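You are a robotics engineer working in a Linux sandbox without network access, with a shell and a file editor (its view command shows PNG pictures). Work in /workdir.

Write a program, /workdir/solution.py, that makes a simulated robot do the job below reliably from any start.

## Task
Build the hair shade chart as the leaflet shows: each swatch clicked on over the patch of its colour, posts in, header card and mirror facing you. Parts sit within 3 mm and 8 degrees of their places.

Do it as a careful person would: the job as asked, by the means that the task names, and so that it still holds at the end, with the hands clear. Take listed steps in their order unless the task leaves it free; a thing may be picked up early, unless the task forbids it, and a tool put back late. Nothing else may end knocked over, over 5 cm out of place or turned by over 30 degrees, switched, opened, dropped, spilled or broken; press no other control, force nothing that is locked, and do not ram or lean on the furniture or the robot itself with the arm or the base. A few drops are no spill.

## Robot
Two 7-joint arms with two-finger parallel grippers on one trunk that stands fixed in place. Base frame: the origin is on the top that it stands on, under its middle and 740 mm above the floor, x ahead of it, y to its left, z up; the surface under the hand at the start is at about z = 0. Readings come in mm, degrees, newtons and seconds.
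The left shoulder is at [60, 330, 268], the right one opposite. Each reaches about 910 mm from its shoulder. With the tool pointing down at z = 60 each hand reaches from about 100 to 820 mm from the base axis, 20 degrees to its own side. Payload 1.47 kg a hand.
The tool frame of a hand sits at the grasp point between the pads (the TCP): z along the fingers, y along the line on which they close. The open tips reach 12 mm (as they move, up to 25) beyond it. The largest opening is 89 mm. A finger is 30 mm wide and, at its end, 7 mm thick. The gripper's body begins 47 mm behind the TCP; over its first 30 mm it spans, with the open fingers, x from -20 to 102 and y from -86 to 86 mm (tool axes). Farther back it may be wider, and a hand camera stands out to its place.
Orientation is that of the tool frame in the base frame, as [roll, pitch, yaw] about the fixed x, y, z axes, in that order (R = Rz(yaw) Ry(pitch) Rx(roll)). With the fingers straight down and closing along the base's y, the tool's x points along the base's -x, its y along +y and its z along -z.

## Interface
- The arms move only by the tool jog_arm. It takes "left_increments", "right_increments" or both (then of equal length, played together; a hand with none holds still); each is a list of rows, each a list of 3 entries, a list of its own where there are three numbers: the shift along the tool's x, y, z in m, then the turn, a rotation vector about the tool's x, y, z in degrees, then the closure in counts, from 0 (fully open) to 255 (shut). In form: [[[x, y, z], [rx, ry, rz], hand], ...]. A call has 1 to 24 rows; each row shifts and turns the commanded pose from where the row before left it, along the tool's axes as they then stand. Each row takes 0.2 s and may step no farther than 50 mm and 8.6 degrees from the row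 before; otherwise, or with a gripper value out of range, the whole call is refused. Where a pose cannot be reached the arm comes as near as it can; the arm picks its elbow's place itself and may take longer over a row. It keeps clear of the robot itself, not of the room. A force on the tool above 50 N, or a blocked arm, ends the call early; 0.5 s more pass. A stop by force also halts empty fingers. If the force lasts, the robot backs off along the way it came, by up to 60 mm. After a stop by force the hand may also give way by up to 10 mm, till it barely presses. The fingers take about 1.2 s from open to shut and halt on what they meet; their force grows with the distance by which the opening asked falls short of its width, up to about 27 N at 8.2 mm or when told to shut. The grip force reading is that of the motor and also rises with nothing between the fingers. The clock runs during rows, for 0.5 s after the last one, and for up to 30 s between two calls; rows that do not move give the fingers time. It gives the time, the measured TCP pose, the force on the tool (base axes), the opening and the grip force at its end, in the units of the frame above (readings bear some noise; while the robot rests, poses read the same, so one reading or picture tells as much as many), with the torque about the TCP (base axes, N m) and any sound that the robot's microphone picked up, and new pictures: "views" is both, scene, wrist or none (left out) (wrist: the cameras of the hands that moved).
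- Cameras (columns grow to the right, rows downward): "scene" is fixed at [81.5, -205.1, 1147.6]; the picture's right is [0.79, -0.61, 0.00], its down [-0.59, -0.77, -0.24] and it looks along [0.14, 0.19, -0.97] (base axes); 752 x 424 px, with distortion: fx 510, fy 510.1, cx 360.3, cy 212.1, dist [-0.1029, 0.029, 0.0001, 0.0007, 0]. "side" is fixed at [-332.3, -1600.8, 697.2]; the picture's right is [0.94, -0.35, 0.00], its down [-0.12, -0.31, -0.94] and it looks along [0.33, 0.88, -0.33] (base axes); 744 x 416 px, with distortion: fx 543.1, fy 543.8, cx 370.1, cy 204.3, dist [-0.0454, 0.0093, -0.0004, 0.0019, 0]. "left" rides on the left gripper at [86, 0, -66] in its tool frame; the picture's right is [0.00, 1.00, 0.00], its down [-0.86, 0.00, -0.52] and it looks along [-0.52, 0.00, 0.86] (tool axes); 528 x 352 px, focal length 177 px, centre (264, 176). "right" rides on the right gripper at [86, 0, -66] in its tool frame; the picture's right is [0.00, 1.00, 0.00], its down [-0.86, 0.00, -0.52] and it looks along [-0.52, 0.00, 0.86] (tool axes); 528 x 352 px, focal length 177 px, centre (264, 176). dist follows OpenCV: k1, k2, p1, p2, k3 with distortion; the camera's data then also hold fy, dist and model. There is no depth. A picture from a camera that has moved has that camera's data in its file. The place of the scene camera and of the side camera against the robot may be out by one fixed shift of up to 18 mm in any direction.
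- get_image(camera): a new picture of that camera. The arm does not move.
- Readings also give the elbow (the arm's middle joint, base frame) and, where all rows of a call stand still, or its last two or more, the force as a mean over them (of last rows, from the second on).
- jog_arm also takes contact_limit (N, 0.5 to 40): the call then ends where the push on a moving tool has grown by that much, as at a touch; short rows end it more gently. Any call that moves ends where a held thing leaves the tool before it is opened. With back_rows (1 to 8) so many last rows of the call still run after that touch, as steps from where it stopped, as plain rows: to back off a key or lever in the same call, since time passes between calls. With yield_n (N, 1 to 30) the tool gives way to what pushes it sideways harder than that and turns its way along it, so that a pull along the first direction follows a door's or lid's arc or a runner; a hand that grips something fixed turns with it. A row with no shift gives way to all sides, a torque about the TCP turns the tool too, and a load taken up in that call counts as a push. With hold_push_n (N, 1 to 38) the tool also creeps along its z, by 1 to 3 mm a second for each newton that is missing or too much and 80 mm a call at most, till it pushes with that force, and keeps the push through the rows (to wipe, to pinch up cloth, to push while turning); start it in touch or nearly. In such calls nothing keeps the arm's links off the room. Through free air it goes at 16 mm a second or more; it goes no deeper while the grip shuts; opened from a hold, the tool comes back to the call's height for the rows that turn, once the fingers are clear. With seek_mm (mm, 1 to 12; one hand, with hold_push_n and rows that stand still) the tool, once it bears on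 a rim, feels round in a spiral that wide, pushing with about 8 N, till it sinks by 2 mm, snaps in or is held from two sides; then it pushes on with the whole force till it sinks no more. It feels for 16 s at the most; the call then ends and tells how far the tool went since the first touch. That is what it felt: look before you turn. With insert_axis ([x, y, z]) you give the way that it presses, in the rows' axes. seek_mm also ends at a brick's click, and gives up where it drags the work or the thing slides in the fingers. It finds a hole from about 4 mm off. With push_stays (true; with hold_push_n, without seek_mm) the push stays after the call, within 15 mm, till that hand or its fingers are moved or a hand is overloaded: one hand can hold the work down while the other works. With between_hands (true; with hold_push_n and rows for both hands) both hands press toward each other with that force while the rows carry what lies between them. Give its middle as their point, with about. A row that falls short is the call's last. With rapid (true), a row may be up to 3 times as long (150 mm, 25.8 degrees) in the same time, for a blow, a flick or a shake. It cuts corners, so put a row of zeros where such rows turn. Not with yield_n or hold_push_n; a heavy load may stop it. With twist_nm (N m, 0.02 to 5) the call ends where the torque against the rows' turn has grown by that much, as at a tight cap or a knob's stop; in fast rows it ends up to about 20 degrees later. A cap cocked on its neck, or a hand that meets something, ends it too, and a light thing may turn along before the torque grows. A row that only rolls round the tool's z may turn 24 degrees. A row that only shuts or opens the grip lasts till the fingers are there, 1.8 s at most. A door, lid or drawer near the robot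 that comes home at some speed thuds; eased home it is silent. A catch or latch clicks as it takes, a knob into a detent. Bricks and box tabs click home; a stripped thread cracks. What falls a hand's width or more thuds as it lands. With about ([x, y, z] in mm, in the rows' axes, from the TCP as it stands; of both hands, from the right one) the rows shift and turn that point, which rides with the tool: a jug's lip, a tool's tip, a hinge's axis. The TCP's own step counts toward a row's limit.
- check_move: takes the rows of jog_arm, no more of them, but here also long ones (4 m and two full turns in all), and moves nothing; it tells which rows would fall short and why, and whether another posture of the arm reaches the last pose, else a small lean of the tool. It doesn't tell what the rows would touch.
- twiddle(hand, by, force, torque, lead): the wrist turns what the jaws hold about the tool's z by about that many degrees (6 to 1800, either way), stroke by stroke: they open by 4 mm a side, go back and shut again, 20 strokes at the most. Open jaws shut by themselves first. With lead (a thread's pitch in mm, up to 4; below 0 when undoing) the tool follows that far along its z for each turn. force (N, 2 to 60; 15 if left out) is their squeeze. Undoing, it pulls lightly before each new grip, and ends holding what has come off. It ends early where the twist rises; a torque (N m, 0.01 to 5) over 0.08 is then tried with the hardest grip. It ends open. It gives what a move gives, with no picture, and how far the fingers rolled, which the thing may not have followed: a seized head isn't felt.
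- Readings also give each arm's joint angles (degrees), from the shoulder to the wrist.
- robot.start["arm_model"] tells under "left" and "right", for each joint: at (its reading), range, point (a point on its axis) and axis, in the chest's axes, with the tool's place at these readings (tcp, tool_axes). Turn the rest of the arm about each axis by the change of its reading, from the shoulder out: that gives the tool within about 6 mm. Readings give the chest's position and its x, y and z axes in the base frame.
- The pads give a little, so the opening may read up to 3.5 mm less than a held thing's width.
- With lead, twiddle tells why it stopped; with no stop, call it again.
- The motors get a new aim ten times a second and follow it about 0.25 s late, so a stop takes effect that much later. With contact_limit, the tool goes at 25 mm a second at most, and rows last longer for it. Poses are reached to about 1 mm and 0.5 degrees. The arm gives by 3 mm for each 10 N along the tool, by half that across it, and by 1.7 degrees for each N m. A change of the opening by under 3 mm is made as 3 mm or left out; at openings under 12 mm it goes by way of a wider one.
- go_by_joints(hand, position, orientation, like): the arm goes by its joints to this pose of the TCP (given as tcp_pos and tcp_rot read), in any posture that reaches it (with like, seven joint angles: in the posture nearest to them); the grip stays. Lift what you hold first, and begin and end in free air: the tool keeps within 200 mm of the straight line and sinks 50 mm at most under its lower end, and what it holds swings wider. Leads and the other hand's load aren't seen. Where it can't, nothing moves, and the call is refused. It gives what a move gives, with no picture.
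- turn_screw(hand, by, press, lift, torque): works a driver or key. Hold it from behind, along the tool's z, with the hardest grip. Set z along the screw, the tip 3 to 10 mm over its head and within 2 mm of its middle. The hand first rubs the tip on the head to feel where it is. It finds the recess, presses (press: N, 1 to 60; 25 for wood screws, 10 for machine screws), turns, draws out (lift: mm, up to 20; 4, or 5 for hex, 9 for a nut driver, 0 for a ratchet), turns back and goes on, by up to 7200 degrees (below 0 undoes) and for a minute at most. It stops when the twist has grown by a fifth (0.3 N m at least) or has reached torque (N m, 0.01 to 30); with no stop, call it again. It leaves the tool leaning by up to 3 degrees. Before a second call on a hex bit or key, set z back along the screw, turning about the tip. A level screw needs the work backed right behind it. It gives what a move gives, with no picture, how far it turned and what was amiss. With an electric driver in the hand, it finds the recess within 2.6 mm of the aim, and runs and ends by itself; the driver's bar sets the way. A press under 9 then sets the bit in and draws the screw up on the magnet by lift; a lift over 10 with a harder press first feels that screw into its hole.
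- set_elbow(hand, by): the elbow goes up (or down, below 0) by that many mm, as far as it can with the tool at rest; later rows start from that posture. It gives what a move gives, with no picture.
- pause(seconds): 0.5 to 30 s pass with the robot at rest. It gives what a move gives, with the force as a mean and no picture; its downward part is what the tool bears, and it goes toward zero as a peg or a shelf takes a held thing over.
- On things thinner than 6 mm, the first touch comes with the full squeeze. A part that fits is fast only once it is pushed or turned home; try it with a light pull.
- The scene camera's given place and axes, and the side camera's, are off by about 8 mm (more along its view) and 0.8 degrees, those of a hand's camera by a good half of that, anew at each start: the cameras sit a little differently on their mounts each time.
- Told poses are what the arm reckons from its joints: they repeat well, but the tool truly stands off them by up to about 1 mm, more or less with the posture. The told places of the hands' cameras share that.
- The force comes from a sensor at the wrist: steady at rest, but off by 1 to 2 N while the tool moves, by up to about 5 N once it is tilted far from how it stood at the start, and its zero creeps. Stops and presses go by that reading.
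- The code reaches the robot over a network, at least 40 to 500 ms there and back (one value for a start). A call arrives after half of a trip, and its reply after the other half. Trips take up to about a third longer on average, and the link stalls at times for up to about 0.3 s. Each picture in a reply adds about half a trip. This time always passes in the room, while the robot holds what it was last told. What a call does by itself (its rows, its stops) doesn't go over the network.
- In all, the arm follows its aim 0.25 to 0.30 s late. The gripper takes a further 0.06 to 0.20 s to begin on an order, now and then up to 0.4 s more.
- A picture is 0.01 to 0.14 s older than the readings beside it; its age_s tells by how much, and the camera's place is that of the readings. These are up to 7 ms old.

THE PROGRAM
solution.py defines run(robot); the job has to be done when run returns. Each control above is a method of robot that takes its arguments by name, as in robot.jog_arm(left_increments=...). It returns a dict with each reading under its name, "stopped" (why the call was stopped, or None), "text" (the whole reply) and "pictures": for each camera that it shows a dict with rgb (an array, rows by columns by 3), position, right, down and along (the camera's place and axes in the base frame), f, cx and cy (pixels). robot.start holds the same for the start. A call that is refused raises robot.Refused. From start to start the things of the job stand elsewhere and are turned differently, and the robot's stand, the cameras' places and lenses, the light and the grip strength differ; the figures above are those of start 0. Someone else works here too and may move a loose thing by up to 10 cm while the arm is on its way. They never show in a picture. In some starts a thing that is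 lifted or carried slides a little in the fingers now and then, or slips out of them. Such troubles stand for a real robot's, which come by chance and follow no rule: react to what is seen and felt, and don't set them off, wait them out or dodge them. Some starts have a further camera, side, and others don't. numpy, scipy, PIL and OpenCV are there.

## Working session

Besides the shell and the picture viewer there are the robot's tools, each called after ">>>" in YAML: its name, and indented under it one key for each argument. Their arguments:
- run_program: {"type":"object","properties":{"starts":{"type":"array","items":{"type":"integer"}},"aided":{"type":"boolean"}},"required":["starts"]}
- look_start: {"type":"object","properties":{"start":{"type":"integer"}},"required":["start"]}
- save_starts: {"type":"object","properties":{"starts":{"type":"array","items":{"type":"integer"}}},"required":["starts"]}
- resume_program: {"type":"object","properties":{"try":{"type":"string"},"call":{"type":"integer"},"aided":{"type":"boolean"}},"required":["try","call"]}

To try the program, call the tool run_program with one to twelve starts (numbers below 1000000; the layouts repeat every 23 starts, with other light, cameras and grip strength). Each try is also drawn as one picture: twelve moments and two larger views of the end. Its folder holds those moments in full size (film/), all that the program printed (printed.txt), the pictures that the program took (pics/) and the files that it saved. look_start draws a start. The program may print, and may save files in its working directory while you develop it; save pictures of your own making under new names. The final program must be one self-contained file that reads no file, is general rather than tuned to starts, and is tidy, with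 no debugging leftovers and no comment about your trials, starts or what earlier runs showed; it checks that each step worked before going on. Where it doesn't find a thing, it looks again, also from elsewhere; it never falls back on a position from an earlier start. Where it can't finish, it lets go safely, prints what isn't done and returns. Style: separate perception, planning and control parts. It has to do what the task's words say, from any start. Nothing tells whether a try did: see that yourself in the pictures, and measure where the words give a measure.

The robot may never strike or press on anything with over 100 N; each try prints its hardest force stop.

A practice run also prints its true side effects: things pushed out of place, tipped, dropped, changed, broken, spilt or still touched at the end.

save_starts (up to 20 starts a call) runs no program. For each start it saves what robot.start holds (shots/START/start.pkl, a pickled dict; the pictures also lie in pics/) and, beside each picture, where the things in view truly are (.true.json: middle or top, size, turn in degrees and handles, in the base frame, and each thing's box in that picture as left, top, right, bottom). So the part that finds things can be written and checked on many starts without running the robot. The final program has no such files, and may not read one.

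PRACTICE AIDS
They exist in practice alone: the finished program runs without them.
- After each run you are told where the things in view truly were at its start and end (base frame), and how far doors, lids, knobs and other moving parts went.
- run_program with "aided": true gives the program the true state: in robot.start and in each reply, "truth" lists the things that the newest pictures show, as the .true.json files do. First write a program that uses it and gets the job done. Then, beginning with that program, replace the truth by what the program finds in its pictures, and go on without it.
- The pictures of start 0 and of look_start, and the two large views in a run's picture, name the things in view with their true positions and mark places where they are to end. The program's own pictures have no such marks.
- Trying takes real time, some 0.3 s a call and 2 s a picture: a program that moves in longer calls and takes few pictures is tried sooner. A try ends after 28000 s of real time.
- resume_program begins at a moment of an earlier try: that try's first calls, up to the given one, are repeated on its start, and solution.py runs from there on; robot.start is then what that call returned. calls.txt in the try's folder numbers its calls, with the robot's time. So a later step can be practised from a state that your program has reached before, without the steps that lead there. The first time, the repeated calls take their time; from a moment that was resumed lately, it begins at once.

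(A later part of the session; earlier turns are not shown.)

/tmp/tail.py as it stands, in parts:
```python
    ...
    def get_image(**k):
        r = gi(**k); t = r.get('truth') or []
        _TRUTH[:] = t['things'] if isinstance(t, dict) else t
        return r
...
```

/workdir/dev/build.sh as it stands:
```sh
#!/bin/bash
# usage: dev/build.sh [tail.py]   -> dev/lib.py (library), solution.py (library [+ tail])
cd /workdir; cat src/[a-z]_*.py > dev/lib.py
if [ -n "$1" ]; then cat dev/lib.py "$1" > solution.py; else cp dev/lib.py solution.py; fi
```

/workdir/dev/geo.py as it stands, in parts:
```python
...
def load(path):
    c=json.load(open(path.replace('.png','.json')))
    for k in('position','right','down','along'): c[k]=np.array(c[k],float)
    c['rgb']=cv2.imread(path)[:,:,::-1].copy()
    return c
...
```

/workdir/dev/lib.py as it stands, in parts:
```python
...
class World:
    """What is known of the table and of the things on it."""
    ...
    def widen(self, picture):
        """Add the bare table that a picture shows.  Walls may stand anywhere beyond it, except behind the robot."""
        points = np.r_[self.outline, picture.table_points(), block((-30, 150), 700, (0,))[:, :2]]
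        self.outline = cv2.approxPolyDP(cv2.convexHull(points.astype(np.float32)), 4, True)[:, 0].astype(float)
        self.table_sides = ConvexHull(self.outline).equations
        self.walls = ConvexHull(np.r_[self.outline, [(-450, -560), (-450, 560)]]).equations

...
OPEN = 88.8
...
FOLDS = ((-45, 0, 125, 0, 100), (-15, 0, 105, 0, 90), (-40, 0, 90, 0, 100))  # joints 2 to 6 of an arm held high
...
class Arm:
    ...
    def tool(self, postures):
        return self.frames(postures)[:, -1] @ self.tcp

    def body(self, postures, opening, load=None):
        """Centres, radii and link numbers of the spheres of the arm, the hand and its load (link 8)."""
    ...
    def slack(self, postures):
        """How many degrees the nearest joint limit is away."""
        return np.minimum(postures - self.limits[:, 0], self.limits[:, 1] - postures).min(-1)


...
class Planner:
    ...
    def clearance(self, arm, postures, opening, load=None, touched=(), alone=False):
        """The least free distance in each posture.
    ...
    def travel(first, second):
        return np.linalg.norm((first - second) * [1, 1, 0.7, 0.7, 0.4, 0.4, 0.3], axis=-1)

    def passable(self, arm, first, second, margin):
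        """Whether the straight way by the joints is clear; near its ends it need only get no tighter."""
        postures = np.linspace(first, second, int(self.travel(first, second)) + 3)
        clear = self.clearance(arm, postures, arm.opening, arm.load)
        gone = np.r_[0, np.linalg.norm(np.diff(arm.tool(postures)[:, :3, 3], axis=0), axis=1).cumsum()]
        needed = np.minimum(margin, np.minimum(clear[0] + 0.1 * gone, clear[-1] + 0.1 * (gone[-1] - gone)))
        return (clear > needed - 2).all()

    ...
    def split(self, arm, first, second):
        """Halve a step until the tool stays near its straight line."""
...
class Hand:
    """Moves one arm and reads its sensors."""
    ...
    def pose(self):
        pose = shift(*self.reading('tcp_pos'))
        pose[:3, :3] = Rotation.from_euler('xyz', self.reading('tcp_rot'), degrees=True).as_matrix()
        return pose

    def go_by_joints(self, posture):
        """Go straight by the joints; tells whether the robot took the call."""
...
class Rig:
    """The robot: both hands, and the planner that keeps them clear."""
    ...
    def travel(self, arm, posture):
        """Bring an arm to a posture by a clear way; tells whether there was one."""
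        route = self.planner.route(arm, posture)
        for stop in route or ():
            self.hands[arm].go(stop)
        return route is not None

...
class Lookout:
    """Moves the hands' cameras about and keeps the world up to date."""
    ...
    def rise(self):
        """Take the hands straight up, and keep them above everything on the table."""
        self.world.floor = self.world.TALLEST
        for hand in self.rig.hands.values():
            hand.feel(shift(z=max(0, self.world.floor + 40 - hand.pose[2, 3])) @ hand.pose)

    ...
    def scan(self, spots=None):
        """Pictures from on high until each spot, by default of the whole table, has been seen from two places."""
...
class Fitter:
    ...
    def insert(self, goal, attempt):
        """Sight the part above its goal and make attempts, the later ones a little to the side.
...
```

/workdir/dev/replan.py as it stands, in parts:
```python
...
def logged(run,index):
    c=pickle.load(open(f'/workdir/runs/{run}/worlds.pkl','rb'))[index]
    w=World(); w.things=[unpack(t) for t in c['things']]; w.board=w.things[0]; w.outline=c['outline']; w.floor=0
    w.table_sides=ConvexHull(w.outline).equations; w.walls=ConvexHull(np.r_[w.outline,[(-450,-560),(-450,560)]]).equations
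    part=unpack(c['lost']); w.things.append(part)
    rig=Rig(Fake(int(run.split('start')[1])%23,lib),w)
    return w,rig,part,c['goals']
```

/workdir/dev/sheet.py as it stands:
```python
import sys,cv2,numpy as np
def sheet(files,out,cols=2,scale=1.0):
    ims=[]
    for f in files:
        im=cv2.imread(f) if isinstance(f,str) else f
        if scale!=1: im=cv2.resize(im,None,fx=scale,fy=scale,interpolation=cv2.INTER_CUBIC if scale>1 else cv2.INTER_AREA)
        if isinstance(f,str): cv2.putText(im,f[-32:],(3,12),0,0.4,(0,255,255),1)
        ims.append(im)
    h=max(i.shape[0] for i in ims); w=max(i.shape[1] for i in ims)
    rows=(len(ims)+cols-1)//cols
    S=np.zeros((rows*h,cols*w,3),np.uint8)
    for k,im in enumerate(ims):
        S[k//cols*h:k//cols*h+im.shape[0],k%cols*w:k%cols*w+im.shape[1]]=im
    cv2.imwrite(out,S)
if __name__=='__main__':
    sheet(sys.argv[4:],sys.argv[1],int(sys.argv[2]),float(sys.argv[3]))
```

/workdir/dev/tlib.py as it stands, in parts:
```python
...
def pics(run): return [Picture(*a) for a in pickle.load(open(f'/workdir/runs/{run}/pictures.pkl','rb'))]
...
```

View /workdir/runs/036_start140/film.png

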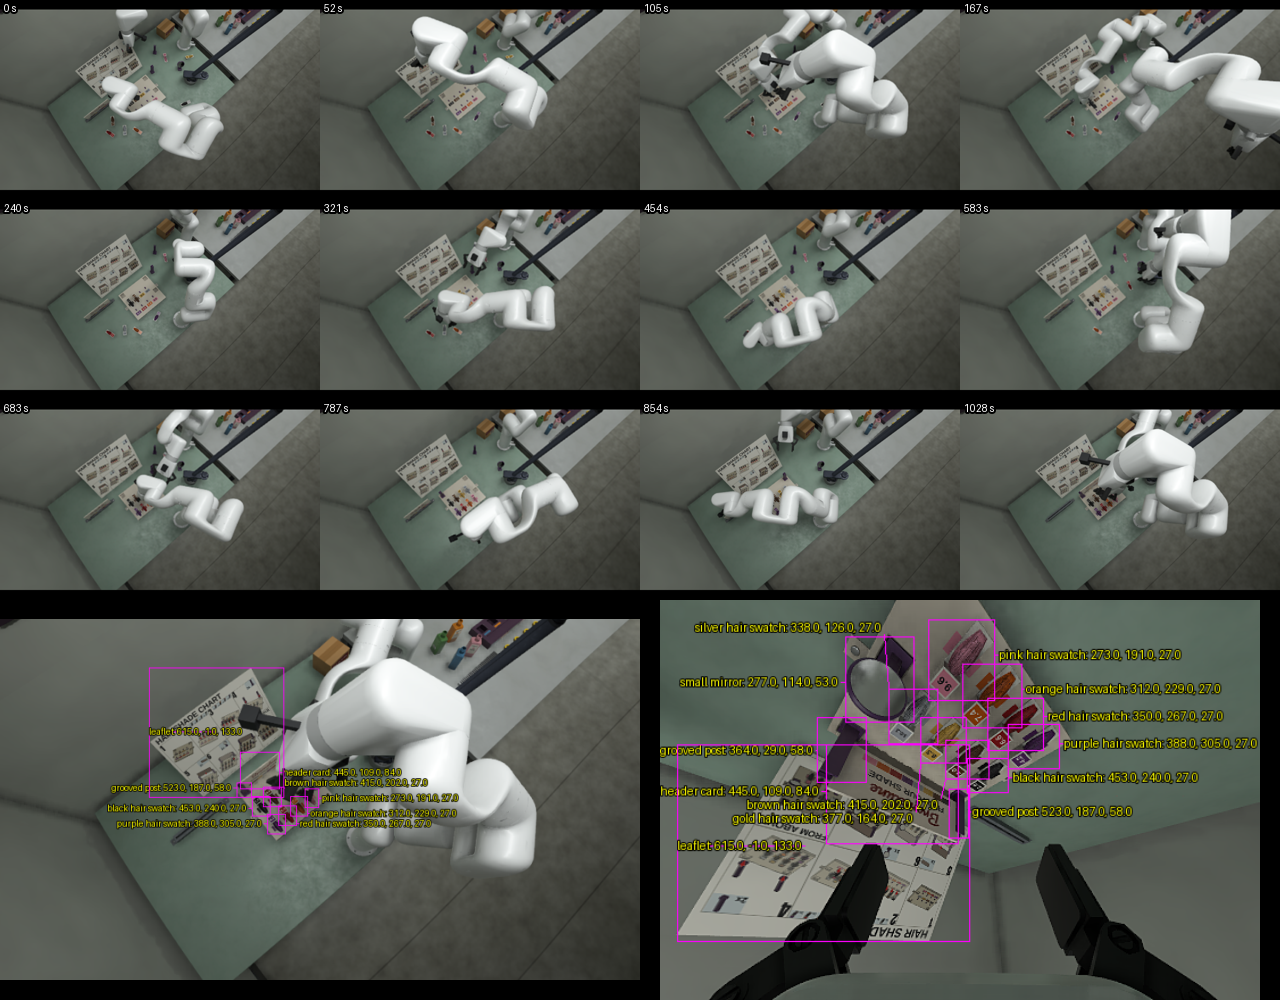

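```bash
cd /workdir && ls runs/036_start140 runs/036_start140/film | head -40; grep -n "^ *\(39[6-9]\|40[0-2]\)[ .:]" runs/036_start140/calls.txt | cut -c1-500; cat dev/replan.py dev/tlib.py dev/fake.py
```

```text
runs/036_start140:
calls.txt
film
film.png
log.txt
pics
pictures.pkl
printed.txt
solution.py
worlds.pkl

runs/036_start140/film:
00_0s.png
01_52s.png
02_105s.png
03_167s.png
04_240s.png
05_321s.png
06_454s.png
07_583s.png
08_683s.png
09_787s.png
10_854s.png
11_1028s.png
396:396 897.6 s jog_arm
397:397 900.3 s go_by_joints
398:398 908.3 s go_by_joints
399:399 911.2 s go_by_joints
400:400 913.4 s go_by_joints
401:401 917.8 s go_by_joints
402:402 918.2 s get_image
from cases import *
from fake import Fake
def logged(run,index):
    c=pickle.load(open(f'/workdir/runs/{run}/worlds.pkl','rb'))[index]
    w=World(); w.things=[unpack(t) for t in c['things']]; w.board=w.things[0]; w.outline=c['outline']; w.floor=0
    w.table_sides=ConvexHull(w.outline).equations; w.walls=ConvexHull(np.r_[w.outline,[(-450,-560),(-450,560)]]).equations
    part=unpack(c['lost']); w.things.append(part)
    rig=Rig(Fake(int(run.split('start')[1])%23,lib),w)
    return w,rig,part,c['goals']
import sys,pickle,json,glob,time,re; sys.path.insert(0,'/workdir/dev')
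from lib import *
from sheet import sheet
np.set_printoptions(suppress=True,precision=2,linewidth=200)
def truth(s):
    th={}
    for f in glob.glob(f'/workdir/shots/{s%23}/pics/*.true.json'):
        for t in json.load(open(f))['things']: th[t['name']+str(t['centre'])]=t
    if s%23==12: th['x']=dict(name='silver hair swatch',centre=[32,434,9],yaw=-20)
    out=[]
    for t in th.values():
        n=t['name']; T=flat(*t['centre'][:2],t['yaw'])
        if 'swatch' in n: out.append((n.split()[0],T@shift(y=24.5)))
        elif 'post' in n: out.append(('post',T))
        elif 'mirror' in n: out.append(('mirror',T@shift(y=-5.5)))
        elif 'card' in n: out.append(('card',T@shift(z=4)))
        elif 'leaflet' in n: out.append(('leaflet',T@shift(y=-96)))
        else: out.append(('carton',T))
    return out
def pics(run): return [Picture(*a) for a in pickle.load(open(f'/workdir/runs/{run}/pictures.pkl','rb'))]
def err(T,U,sym=360):
    d=inverse(U)@T; return np.r_[d[:3,3],(heading(d)+sym/2)%sym-sym/2].round(1)
def draw(p,things,S=2,gamma=.7):
    im=cv2.resize(((p.rgb[:,:,::-1]/255.)**gamma*255).astype(np.uint8),None,fx=S,fy=S,interpolation=cv2.INTER_CUBIC)
    for solid,pose in things:
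        P,_=solid.seen_edges(carry(inverse(pose),p.eye)); uv=p.project(carry(pose,P)); uv=uv[p.shows(uv)]
        for u,v in (uv+.5)*S: im[int(v),int(u)]=(0,255,255)
    return im
"""kinematic stand-in for the robot: returns the start pictures, moves exactly"""
import sys,pickle; sys.path.insert(0,'dev')
import numpy as np
from scipy.spatial.transform import Rotation
class Fake:
    class Refused(Exception): pass
    def __init__(s,n,lib):
        s.start=pickle.load(open(f'shots/{n}/start.pkl','rb')); s.d=dict(s.start); s.L=lib; s.arms={k:lib.Arm(k,s.start) for k in('left','right')}; s.n=0
    def put(s,k,q):
        T=s.arms[k].tool(np.array([q]))[0]; s.d=dict(s.d); s.n+=1
        s.d.update({k+'_joint angles':list(q),k+'_tcp_pos':T[:3,3],k+'_tcp_rot':Rotation.from_matrix(T[:3,:3]).as_euler('xyz',degrees=True)}); return s.d
    def go_by_joints(s,hand,position,orientation,like): return s.put(hand,like)
    def jog_arm(s,**kw):
        for k,a in s.arms.items():
            if k+'_increments' in kw:
                q=np.array([s.d[k+'_joint angles']]); T=a.tool(q)[0]
                for r in kw[k+'_increments']: T=T@s.L.twist(np.r_[np.array(r[0])*1000,r[1]])
                s.put(k,a.solve(T[None],q)[0][0])
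        return s.d
    def get_image(s,camera):
        T=s.arms[camera].tool(np.array([s.d[camera+'_joint angles']]))[0]@s.L.CAMERA_MOUNT; p=dict(s.start['pictures'][camera])
        p.update(position=T[:3,3],right=T[:3,0],down=T[:3,1],along=T[:3,2]); return {'pictures':{camera:p}}
```

```bash
cd /workdir && cat > /tmp/w.py <<'E'
import sys; sys.path.insert(0,'dev')
from replan import *
w,rig,part,goals=logged('036_start140',0)
print(w.outline); print(w.walls)
for t in w.things: print(t.name, t.pose[:3,3], t.solid.low, t.solid.high)
P=pics('036_start140')
import matplotlib
E
python3 /tmp/w.py 2>&1 | tail -45; sed -n 1,60p runs/036_start140/log.txt | cut -c1-160 | grep -v "fit\|jo "
```

```text
[[1140.87  321.42]
 [ 665.26  823.44]
 [ 541.9   929.76]
 [-324.44   75.1 ]
 [-374.27    4.12]
 [ -30.   -350.  ]
 [  96.72 -472.39]
 [ 133.91 -502.94]
 [ 248.89 -533.35]
 [ 357.41 -469.86]
 [ 536.37 -298.12]]
[[   -1.       0.    -450.  ]
 [   -0.35     0.94  -681.91]
 [    0.04    -1.    -542.45]
 [    0.73     0.69 -1049.27]
 [    0.65     0.76 -1058.06]
 [    0.51    -0.86  -586.04]
 [    0.72    -0.7   -592.1 ]
 [    0.69    -0.72  -586.48]]
board [372.59 179.26   0.  ] [-160. -125.    0.] [160. 125.  26.]
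leaflet [544.91  67.18   0.  ] [-210.    0.    0.] [210. 193. 265.]
rack [689.2  315.49   0.  ] [-138.  -14.    0.] [138.  14.  16.]
header card [689.53 314.95   3.87] [-108.    -2.5    0. ] [108.    2.5  85. ]
post [313.06 -40.16   0.  ] [-14.8 -14.8   0. ] [ 14.8  14.8 104. ]
post [ 308.14 -222.08    0.  ] [-14.8 -14.8   0. ] [ 14.8  14.8 104. ]
swatch for patch 7 [358.5  451.58   0.  ] [-13.   -62.    -0.05] [13.   13.   18.05]
mirror [ 89.32 -86.03   0.  ] [-29.  -14.8   0. ] [29.   25.96 94.01]
swatch for patch 8 [ 220.54 -200.12    0.  ] [-13.   -62.    -0.05] [13.   13.   18.05]
clutter [0. 0. 0.] [ 157.73 -517.35    0.  ] [ 309.73 -365.35  106.  ]
swatch for patch 1 [470.17 223.11  18.  ] [-13.   -62.    -0.05] [13.   13.   18.05]
swatch for patch 2 [431.99 184.92  18.  ] [-13.   -62.    -0.05] [13.   13.   18.05]
swatch for patch 3 [393.81 146.74  18.  ] [-13.   -62.    -0.05] [13.   13.   18.05]
swatch for patch 4 [355.63 108.55  18.  ] [-13.   -62.    -0.05] [13.   13.   18.05]
swatch for patch 5 [405.11 288.16  18.  ] [-13.   -62.    -0.05] [13.   13.   18.05]
swatch for patch 6 [356.4  222.02  17.97] [-13.   -62.    -0.05] [13.   13.   18.05]
Traceback (most recent call last):
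  File "/tmp/w.py", line 7, in <module>
    import matplotlib
ModuleNotFoundError: No module named 'matplotlib'
  #3 8s go l [431.6 300.3 336.4] F [-0.1 -0.3 -0.1] T [0.05, -0.02, 0.01] w 88.8    
  #4 picture 3 left [500.5 300.8 420.6]
  #5 11s go r [ 310.4 -294.5  630.1] F [ 0.1 -0.1  0.5] T [0.0, 0.05, 0.01] w 88.8    
  #6 14s go r [ 309.8 -373.7  629.9] F [0.  0.3 0.5] T [-0.02, 0.04, -0.02] w 88.8    
  #7 16s go l [233.8 -90.9 335.5] F [0.1 0.3 0. ] T [-0.04, 0.02, 0.01] w 88.8    
  #8 picture 4 left [ 199.3 -150.   420.2]
  #9 20s go l [581.4 449.7 336.5] F [-0.1 -0.1 -0.1] T [0.02, -0.02, -0.01] w 88.8  [ 11.  -0. -11.   0.   0.  -0.   0.]  
  #10 picture 5 left [650.2 450.6 420.9]
  #11 24s go l [427.4  97.5 340.3] F [ 0.   0.1 -0.3] T [-0.01, 0.0, -0.01] w 88.8    
  #12 26s go l [118.4   0.4 336.2] F [ 0.3  0.1 -0.2] T [-0.01, 0.05, 0.01] w 88.8    
  #13 picture 6 left [ 49.1   0.7 420.4]
  #14 30s go l [465.4 -90.  336.1] F [-0.1 -0.2 -0.1] T [0.03, -0.02, 0.01] w 88.8    
  #15 picture 7 left [ 499.1 -149.7  420.4]
  #16 34s go l [616.1 538.8 335.9] F [-0.1 -0.1  0. ] T [0.01, -0.01, -0.01] w 88.8    
  #17 picture 8 left [650.9 599.2 420.4]
  #18 38s go l [280.1 456.1 629.4] F [-0.5 -0.6 -0.2] T [0.07, -0.08, 0.01] w 88.8    
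  #19 40s go r [441.6 -87.1 528.2] F [-0.2 -0.5  0.3] T [0.07, -0.01, 0.01] w 88.8    
  #20 43s go r [235.5 239.7 336.7] F [-0.3 -0.4  0. ] T [0.07, -0.05, -0.02] w 88.8    
  #21 picture 9 right [201.8 299.  420.7]
  #22 46s go r [440.8 -85.8 528.7] F [-0.2 -0.2  0.5] T [0.01, -0.02, 0.0] w 88.8    
  #23 49s go r [ 310.3 -373.   630.1] F [-0.1  0.1  0.4] T [-0.01, 0.02, -0.01] w 88.8    
  #24 52s go l [478.  160.5 528.1] F [ 0.1 -0.2 -0.2] T [0.02, 0.0, 0.0] w 88.8    
  #25 54s go l [ 235.2 -240.2  336.8] F [ 0.4  0.2 -0.1] T [-0.02, 0.06, -0.01] w 88.8    
  #26 picture 10 left [ 200.1 -299.5  420.8]
  #27 59s go l [ 85.   90.5 336.4] F [0.2 0.1 0.1] T [-0.01, 0.02, 0.01] w 88.8    
  #28 picture 11 left [ 50.1 151.  421. ]
  #29 63s go r [ 385.3 -209.1  385.4] F [-0.2 -0.3 -0.6] T [0.06, -0.03, -0.01] w 88.8    
  #30 65s go r [ 384.4 -209.1  335.7] F [-0.1 -0.3 -0.1] T [0.05, -0.01, -0.01] w 88.8    
  #31 picture 12 right [ 350.6 -149.9  419.9]
calib [0.82, -0.47, 13.67, 0.62, 0.05, -0.05] [372.  180.4   0. ] h45.0 t0.0 0.51
calib [0.73, -0.69, 13.63, 0.61, 0.06, -0.05] [372.  180.4   0. ] h-135.0 t0.0 0.92
calib [0.74, -0.69, 13.63, 0.61, 0.05, -0.05] [372.  180.4   0. ] h-135.0 t0.0 0.92
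calib [-0.17, -3.68, -4.37, -0.63, -0.36, -0.35] [372.7 178.6   0. ] h-135.0 t0.0 0.95
LARGE [544.9  67.2   0. ] h-133.7 t0.0
LARGE [689.2 315.5   0. ] h44.9 t0.0
CARD [689.5 314.9   3.9] h-135.1 t0.8
parts [('post', '[312.7 -39.6   0. ] h42.0 t0.0'), ('post', '[ 307.9 -221.5    0. ] h89.8 t0.0'), ('swatch', '[358.6 452.    0. ] h62.3 t0.0'), ('swatch', '[557
clutter [(array([ 157.7, -517.4]), array([ 309.7, -365.4]))]
  #32 85s go l [351.5 183.6 177.1] F [-0.1 -0.7  0.2] T [0.09, -0.01, 0.01] w 88.8    
  #33 picture 13 left [268.9 137.9 197.9]
  #34 88s go l [351.5 211.9 177. ] F [0.1 0.1 0.1] T [-0.01, 0.02, 0.0] w 88.8    
  #35 picture 14 left [421.3 170.9 229. ]
  #36 92s go l [375.9 224.8 177.3] F [ 0.4 -0.1  0.1] T [0.02, 0.05, -0.02] w 88.8    
  #37 picture 15 left [376.8 319.8 197.8]
  #38 95s go l [309.5 285.7 630.3] F [ 0.5 -0.7 -0.1] T [0.08, 0.05, 0.03] w 88.8    
  #39 98s go r [351.8 183.7 177.3] F [ 0.  -0.2  0.4] T [0.03, 0.02, 0.01] w 88.8    
  #40 picture 16 right [256.6 127.8 206. ]
  #41 101s go r [376.4 168.5 177.1] F [ 0.   0.1 -0.2] T [-0.01, 0.0, 0.0] w 88.8    
  #42 picture 17 right [376.4 261.9 241.6]
  #43 105s go r [399.9 184.  177.4] F [-0.1 -0.2 -0.2] T [0.04, 0.0, -0.01] w 88.8    
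  #44 picture 18 right [496.5 128.6 206. ]
calib [0.49, -1.32, 13.45, 0.55, 0.07, -0.05] [372.1 180.2   0. ] h-135.0 t0.0 0.91
calib [-0.51, -3.22, -4.16, -0.62, -0.34, -0.34] [373.  178.3   0. ] h-135.0 t0.0 0.96
SEARCH []
PLAN swatch for patch 1 [ 12.3 195.    0. ] h109.5 t0.0 right grip 26 lean 0 0  cost 1.3 = g0.0 p0.0 q0.0 -> [470.2 223.1  18. ] h-135.0 t0.0
  #46 114s go l [147.3 567.6 629.7] F [ 0.  -0.5  0. ] T [0.07, 0.02, 0.01] w 88.8    
  #47 117s go l [-159.8  456.4  629.9] F [0.6 0.4 0.5] T [-0.06, 0.06, 0.05] w 88.8    
```

```bash
cd /workdir && cp solution.py /tmp/solution_log.py && cat > solution.py <<'E'
import pickle
def run(robot):
    s = robot.start
    print(s['text'])
    pics = {}
    for c in ('scene', 'right', 'left', 'side'):
        try: pics[c] = robot.get_image(camera=c)['pictures'][c]
        except Exception as e: print(c, e)
    pickle.dump(pics, open('p.pkl', 'wb'))
E
```

```text
(no output)
```

>>> resume_program:
  try: "036_start140"
  call: 400

```text
start 140: the program ran to its end; ended at 919 s after 4 calls; force stops 1, the hardest at 50 N; side effects: none; picture: runs/037_start140/film.png
truly, at the start (base frame, mm): grooved post middle [313.0, -41.0, 52.0], turned 36.0 degrees; grooved post middle [308.0, -223.0, 52.0], turned -92.0 degrees; header card middle [689.0, 315.0, 47.0], turned -135.0 degrees; small mirror middle [91.0, -92.0, 47.0], turned -168.0 degrees; black hair swatch middle [33.0, 203.0, 9.0], turned 116.0 degrees; brown hair swatch middle [575.0, 385.0, 9.0], turned 18.0 degrees; gold hair swatch middle [10.0, -209.0, 9.0], turned -61.0 degrees; silver hair swatch middle [475.0, 445.0, 9.0], turned 13.0 degrees; purple hair swatch middle [245.0, 322.0, 9.0], turned 154.0 degrees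; red hair swatch middle [580.0, 480.0, 9.0], turned 65.0 degrees; orange hair swatch middle [380.0, 440.0, 9.0], turned 63.0 degrees; pink hair swatch middle [214.0, -178.0, 9.0], turned -163.0 degrees; leaflet middle [615.0, -1.0, 133.0], turned -134.0 degrees
truly, at the end (base frame, mm): grooved post middle [523.0, 187.0, 58.0], turned 45.0 degrees; grooved post middle [397.0, 63.0, 28.0], turned 10.0 degrees; header card middle [444.0, 109.0, 85.0], turned -135.0 degrees; small mirror middle [91.0, -92.0, 47.0], turned -168.0 degrees; black hair swatch middle [453.0, 240.0, 27.0], turned -134.0 degrees; brown hair swatch middle [415.0, 202.0, 27.0], turned -135.0 degrees; gold hair swatch middle [377.0, 164.0, 27.0], turned -135.0 degrees; silver hair swatch middle [338.0, 125.0, 27.0], turned -135.0 degrees; purple hair swatch middle [388.0, 305.0, 27.0], turned -135.0 degrees; red hair swatch middle [367.0, 276.0, 27.0], turned -133.0 degrees; orange hair swatch middle [312.0, 229.0, 27.0], turned -135.0 degrees; pink hair swatch middle [246.0, -174.0, 6.0], turned 82.0 degrees
clock: 916.3
left_tcp_pos: [309.1, 285.5, 630.2]
left_tcp_rot: [179.8, -30.1, -9.7]
left_force: [-0.2, -0.7, 0.0]
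left_wrist_torque: [0.09, -0.04, 0.04]
left_gripper_width: 73.3
left_grip_force: 0.0
left_joint angles: [9.9, -40.1, 0.1, 90.0, 0.1, 100.0, 0.2]
left_elbow: [-85.9, 355.0, 526.0]
right_tcp_pos: [334.5, -441.2, 596.6]
right_tcp_rot: [151.2, -15.8, 59.2]
right_force: [-2.4, 0.9, 0.4]
right_wrist_torque: [-0.01, 0.03, -0.09]
right_gripper_width: 88.8
right_grip_force: 0.0
right_joint angles: [-14.1, -40.8, -7.6, 99.6, 4.0, 89.7, -75.3]
right_elbow: [-89.0, -300.0, 524.0]
chest position: [-0.2, 0.0, 267.9]
chest axes: [[1.0, 0.0, 0.0], [0.0, 1.0, 0.0], [0.0, 0.0, 1.0]]
stops so far: 1, the hardest at 50 N
stopped (right hand): the force on the tool passed its limit at 50 N (the readings are from after the stop); the commanded pose is now the measured one
```

```bash
cd /workdir && cp /tmp/solution_log.py solution.py && cat > /tmp/w.py <<'E'
import sys; sys.path.insert(0,'dev')
from replan import *
w,rig,part,goals=logged('036_start140',0)
arm=rig.planner.arms[1]
q=np.array([-14.1, -40.8, -7.6, 99.6, 4.0, 89.7, -75.3]); like=q-[20,26,0,13,-4,2,-24]
for s in np.linspace(-1.2,1,12):
    p=q+s*(like-q)
    c,r,l=arm.body(p[None],OPEN); c=c[0]
    d=-(c[:,:2]@w.walls[:,:2].T+w.walls[:,2]).max(1)-r
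    i=d.argmin()
    print(round(s,1),arm.tool(p[None])[0][:3,3], 'wall',d[i].round(1),c[i],r[i],l[i], rig.planner.clearance(arm,p[None],OPEN,alone=True))
P=pickle.load(open('runs/037_start140/p.pkl','rb'))
print(P.keys())
ims=[np.asarray(P[k]['rgb']) for k in P]
H=max(i.shape[0] for i in ims)
im=np.concatenate([np.pad(i,((0,H-i.shape[0]),(0,0),(0,0))) for i in ims],1)
cv2.imwrite('/tmp/a.png',((im[:,:,::-1]/255.)**.7*255).astype(np.uint8))
E
python3 /tmp/w.py
```

```text
-1.2 [ 410.8  -319.32  289.53] wall -27.7 [ 491.01 -317.71  526.83] 45.0 6 [-37.73]
-1.0 [ 419.87 -341.6   338.35] wall -34.1 [ 465.37 -351.08  584.49] 45.0 6 [-44.05]
-0.8 [ 420.54 -365.27  389.51] wall -36.6 [ 496.88 -370.1   452.05] 12.0 7 [-40.73]
-0.6 [ 412.29 -388.75  442.01] wall -48.7 [ 477.56 -405.4   514.3 ] 12.0 7 [-51.68]
-0.4 [ 394.96 -410.38  494.79] wall -49.8 [ 446.24 -437.01  574.95] 12.0 7 [-52.8]
-0.2 [ 368.78 -428.44  546.75] wall -39.0 [ 403.76 -462.79  632.54] 12.0 7 [-41.99]
0.0 [ 334.36 -441.31  596.76] wall -18.5 [ 351.48 -480.81  685.7 ] 12.0 7 [-21.46]
0.2 [ 292.69 -447.48  643.69] wall -1.3 [ 318.71 -492.84  656.7 ] 1.0 7 [-1.29]
0.4 [ 245.1  -445.67  686.45] wall 25.8 [ 263.07 -494.    702.12] 1.0 7 [25.81]
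0.6 [ 193.21 -434.9   723.99] wall 49.1 [ 202.95 -484.99  741.28] 1.0 7 [47.61]
0.8 [ 138.87 -414.5   755.33] wall 71.1 [ 140.58 -465.28  773.28] 1.0 7 [71.15]
1.0 [  84.11 -384.25  779.59] wall 104.0 [  78.29 -434.79  797.34] 1.0 7 [77.46]
dict_keys(['scene', 'right', 'left', 'side'])
```

View /tmp/a.png

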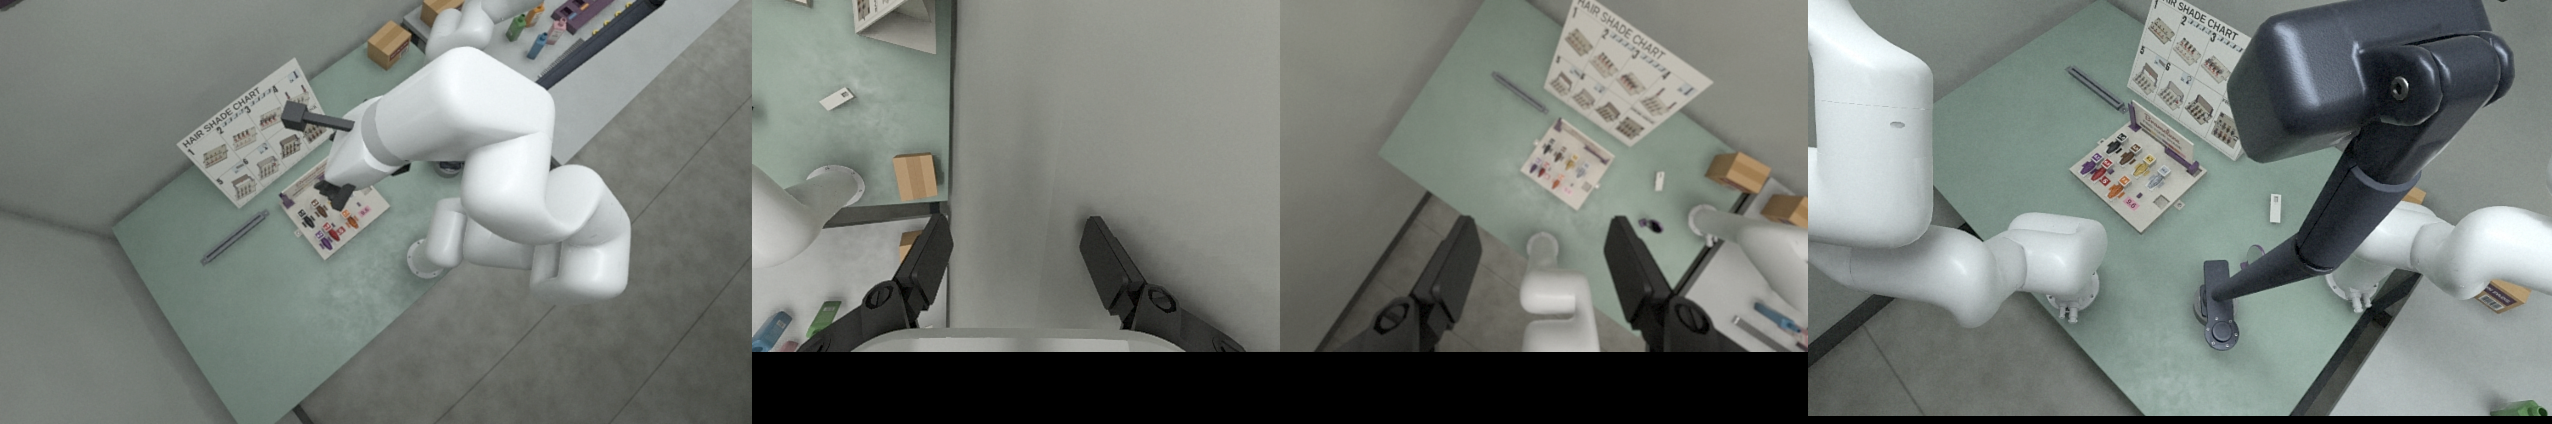

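```bash
cd /workdir && cat > /tmp/dev.py <<'E'
import re,glob,numpy as np,collections
rows=[];n=0
for d in sorted(glob.glob('runs/0[23]*')):
    try: L=open(d+'/log.txt').read().split('\n')
    except: continue
    last={}
    for l in L:
        m=re.match(r'\s+#(\d+) \d+s (go|jo) (l|r) \[([^\]]*)\].* w [\d.]+ (.*)',l)
        if not m: continue
        p=np.array(m[4].split(),float)
        if m[2]=='go':
            n+=1
            k=re.match(r'\s*\[([^\]]*)\]',m[5])
            if k and 'stopped' not in l:
                dv=np.array(k[1].split(),float); rows.append((d[5:],int(m[1]),m[3],last.get(m[3]),p,dv))
        last[m[3]]=p
print(n,len(rows))
mx=np.array([np.abs(r[5]).max() for r in rows])
print(np.histogram(mx,[8,15,25,40,60,100,400]))
np.set_printoptions(suppress=True,precision=0,linewidth=200)
for r in rows:
    if np.abs(r[5]).max()>40 and r[0]>='028': print(*r)
E
python3 /tmp/dev.py
```

```text
15165 466
(array([360,  67,  18,  13,   7,   1]), array([  8,  15,  25,  40,  60, 100, 400]))
028_start104 48 r [ 417. -224.  449.] [ 122. -306.  567.] [ 90.   6.  -3.  -1. -20.   3.  73.]
029_start114 19 r [ 385. -360.  336.] [ 188. -183.  636.] [ 47.  18.  12.   1. -30.  -3.  36.]
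029_start114 203 r [-159. -457.  630.] [ 14. -96. 742.] [ 24.  11.  41.  -4. -48.  22.   8.]
029_start9 524 r [ -98. -458.  691.] [  91. -307.  695.] [ 44.  26.  19.  -7. -32.  29.  30.]
030_start120 383 r [-160. -457.  629.] [ 140. -380.  606.] [ 54.  20.  10.  -3. -23.  10.  45.]
030_start127 48 r [ 416. -224.  448.] [ 122. -305.  567.] [ 90.   6.  -3.  -1. -20.   3.  73.]
030_start128 27 r [ 384. -391.  336.] [ 230. -178.  516.] [ 66.   9. -22.  -4. -28.  22.  36.]
032_start117 125 r [-160. -456.  630.] [ 173. -418.  827.] [ 39.  18.  20.  -3. -47.  16.  25.]
032_start133 38 r [-160. -457.  630.] [ 212. -382.  829.] [ 34.  11.  28.  -1. -47.   2.  25.]
033_start101 53 r [-160. -457.  630.] [ 282. -206.  656.] [ 38.  15.  53.   4. -50. -11.  38.]
033_start104 48 r [ 414. -218.  448.] [ 120. -304.  567.] [ 88.   6.  -2.  -1. -20.   3.  71.]
034_start101 53 r [-160. -456.  630.] [  12. -283.  672.] [ 60.  10.  37.  -6. -40.  19.  51.]
035_start101 54 r [-160. -457.  630.] [ 282. -206.  655.] [ 38.  15.  53.   5. -50. -11.  38.]
036_start140 417 r [-160. -457.  630.] [ 155. -384.  642.] [ 88.  15.  17.  -0. -52.   2.  63.]
036_start143 262 r [-139. -445.  401.] [ -16. -404.  552.] [154.  11.  17. -13. -49.  51. 122.]
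036_start143 290 r [ 232. -432.  561.] [ 128. -310.  581.] [49. 29. 15. -7. -8. 21. 55.]
```

```bash
cd /workdir && cat > dev/tail_joints.py <<'E'


import pickle
def run(robot):
    world = World(); rig = Rig(robot, world); lookout = Lookout(rig, world); pl = rig.planner
    world.outline = np.array([(-300, -900), (1000, -900), (1000, 900), (-300, 900)], float)
    start = robot.start['pictures']
    world.outline = np.zeros((0, 2))
    for picture in [rig.picture(start[h.side], h) for h in rig.hands.values()] + [lookout.overview]: world.widen(picture)
    lookout.rise(); lookout.scan()
    rng = np.random.default_rng(1); data = []
    real = Hand.go_by_joints
    def logged(hand, posture):
        other = pl.other(hand.arm); q0 = hand.arm.posture.copy()
        try: ok = real(hand, posture)
        except Trouble: ok = 'stop'
        data.append((hand.side, q0, posture.copy(), hand.arm.posture.copy(), other.posture.copy(), ok))
        return ok
    Hand.go_by_joints = logged
    for arm in pl.arms[::-1]:
        idle = pl.other(arm)
        rig.travel(idle, np.r_[-90, FOLDS[1], 0] * 1.0)
        n = len(data)
        while len(data) < n + 220:
            q = rng.normal(np.r_[rng.uniform(-150, 90), FOLDS[rng.integers(3)], 0], (10, 20, 25, 20, 20, 20, 40))
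            if pl.travel(q, arm.posture) > 110 or arm.slack(q[None])[0] < 12 or pl.clearance(arm, q[None], OPEN)[0] < 12 or not pl.passable(arm, arm.posture, q, 12): continue
            for stop in pl.split(arm, arm.posture, q): rig.hands[arm].go_by_joints(stop)
    pickle.dump((data, robot.start), open('joints.pkl', 'wb'))
E
dev/build.sh dev/tail_joints.py
```

```text
(no output)
```

>>> run_program:
  starts: [0]

```text
start 0: the program ran to its end; ended at 1087 s after 469 calls; force stops 0; side effects: none; picture: runs/038_start0/film.png
truly, at the start (base frame, mm): grooved post middle [225.0, -215.0, 52.0], turned -11.0 degrees; grooved post middle [461.0, -350.0, 52.0], turned -124.0 degrees; header card middle [465.0, 310.0, 47.0], turned -90.0 degrees; small mirror middle [589.0, -289.0, 47.0], turned 21.0 degrees; black hair swatch middle [472.0, -456.0, 9.0], turned -130.0 degrees; brown hair swatch middle [329.0, 352.0, 9.0], turned -166.0 degrees; gold hair swatch middle [441.0, -236.0, 9.0], turned 128.0 degrees; silver hair swatch middle [88.0, 68.0, 9.0], turned -16.0 degrees; purple hair swatch middle [266.0, -268.0, 9.0], turned 89.0 degrees; red hair swatch middle [70.0, 209.0, 9.0], turned 39.0 degrees; orange hair swatch middle [377.0, 209.0, 9.0], turned -136.0 degrees; pink hair swatch middle [300.0, -369.0, 9.0], turned 99.0 degrees; leaflet middle [652.0, 20.0, 133.0], turned -93.0 degrees; sealed tint gloves carton middle [680.0, -550.0, 45.0], turned -82.0 degrees
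truly, at the end (base frame, mm): grooved post middle [225.0, -215.0, 52.0], turned -11.0 degrees; grooved post middle [461.0, -350.0, 52.0], turned -124.0 degrees; header card middle [465.0, 310.0, 47.0], turned -90.0 degrees; small mirror middle [589.0, -289.0, 47.0], turned 21.0 degrees; black hair swatch middle [472.0, -456.0, 9.0], turned -130.0 degrees; brown hair swatch middle [329.0, 352.0, 9.0], turned -166.0 degrees; gold hair swatch middle [441.0, -236.0, 9.0], turned 128.0 degrees; silver hair swatch middle [88.0, 68.0, 9.0], turned -16.0 degrees; purple hair swatch middle [266.0, -268.0, 9.0], turned 89.0 degrees; red hair swatch middle [70.0, 209.0, 9.0], turned 39.0 degrees; orange hair swatch middle [377.0, 209.0, 9.0], turned -136.0 degrees; pink hair swatch middle [300.0, -369.0, 9.0], turned 99.0 degrees
```

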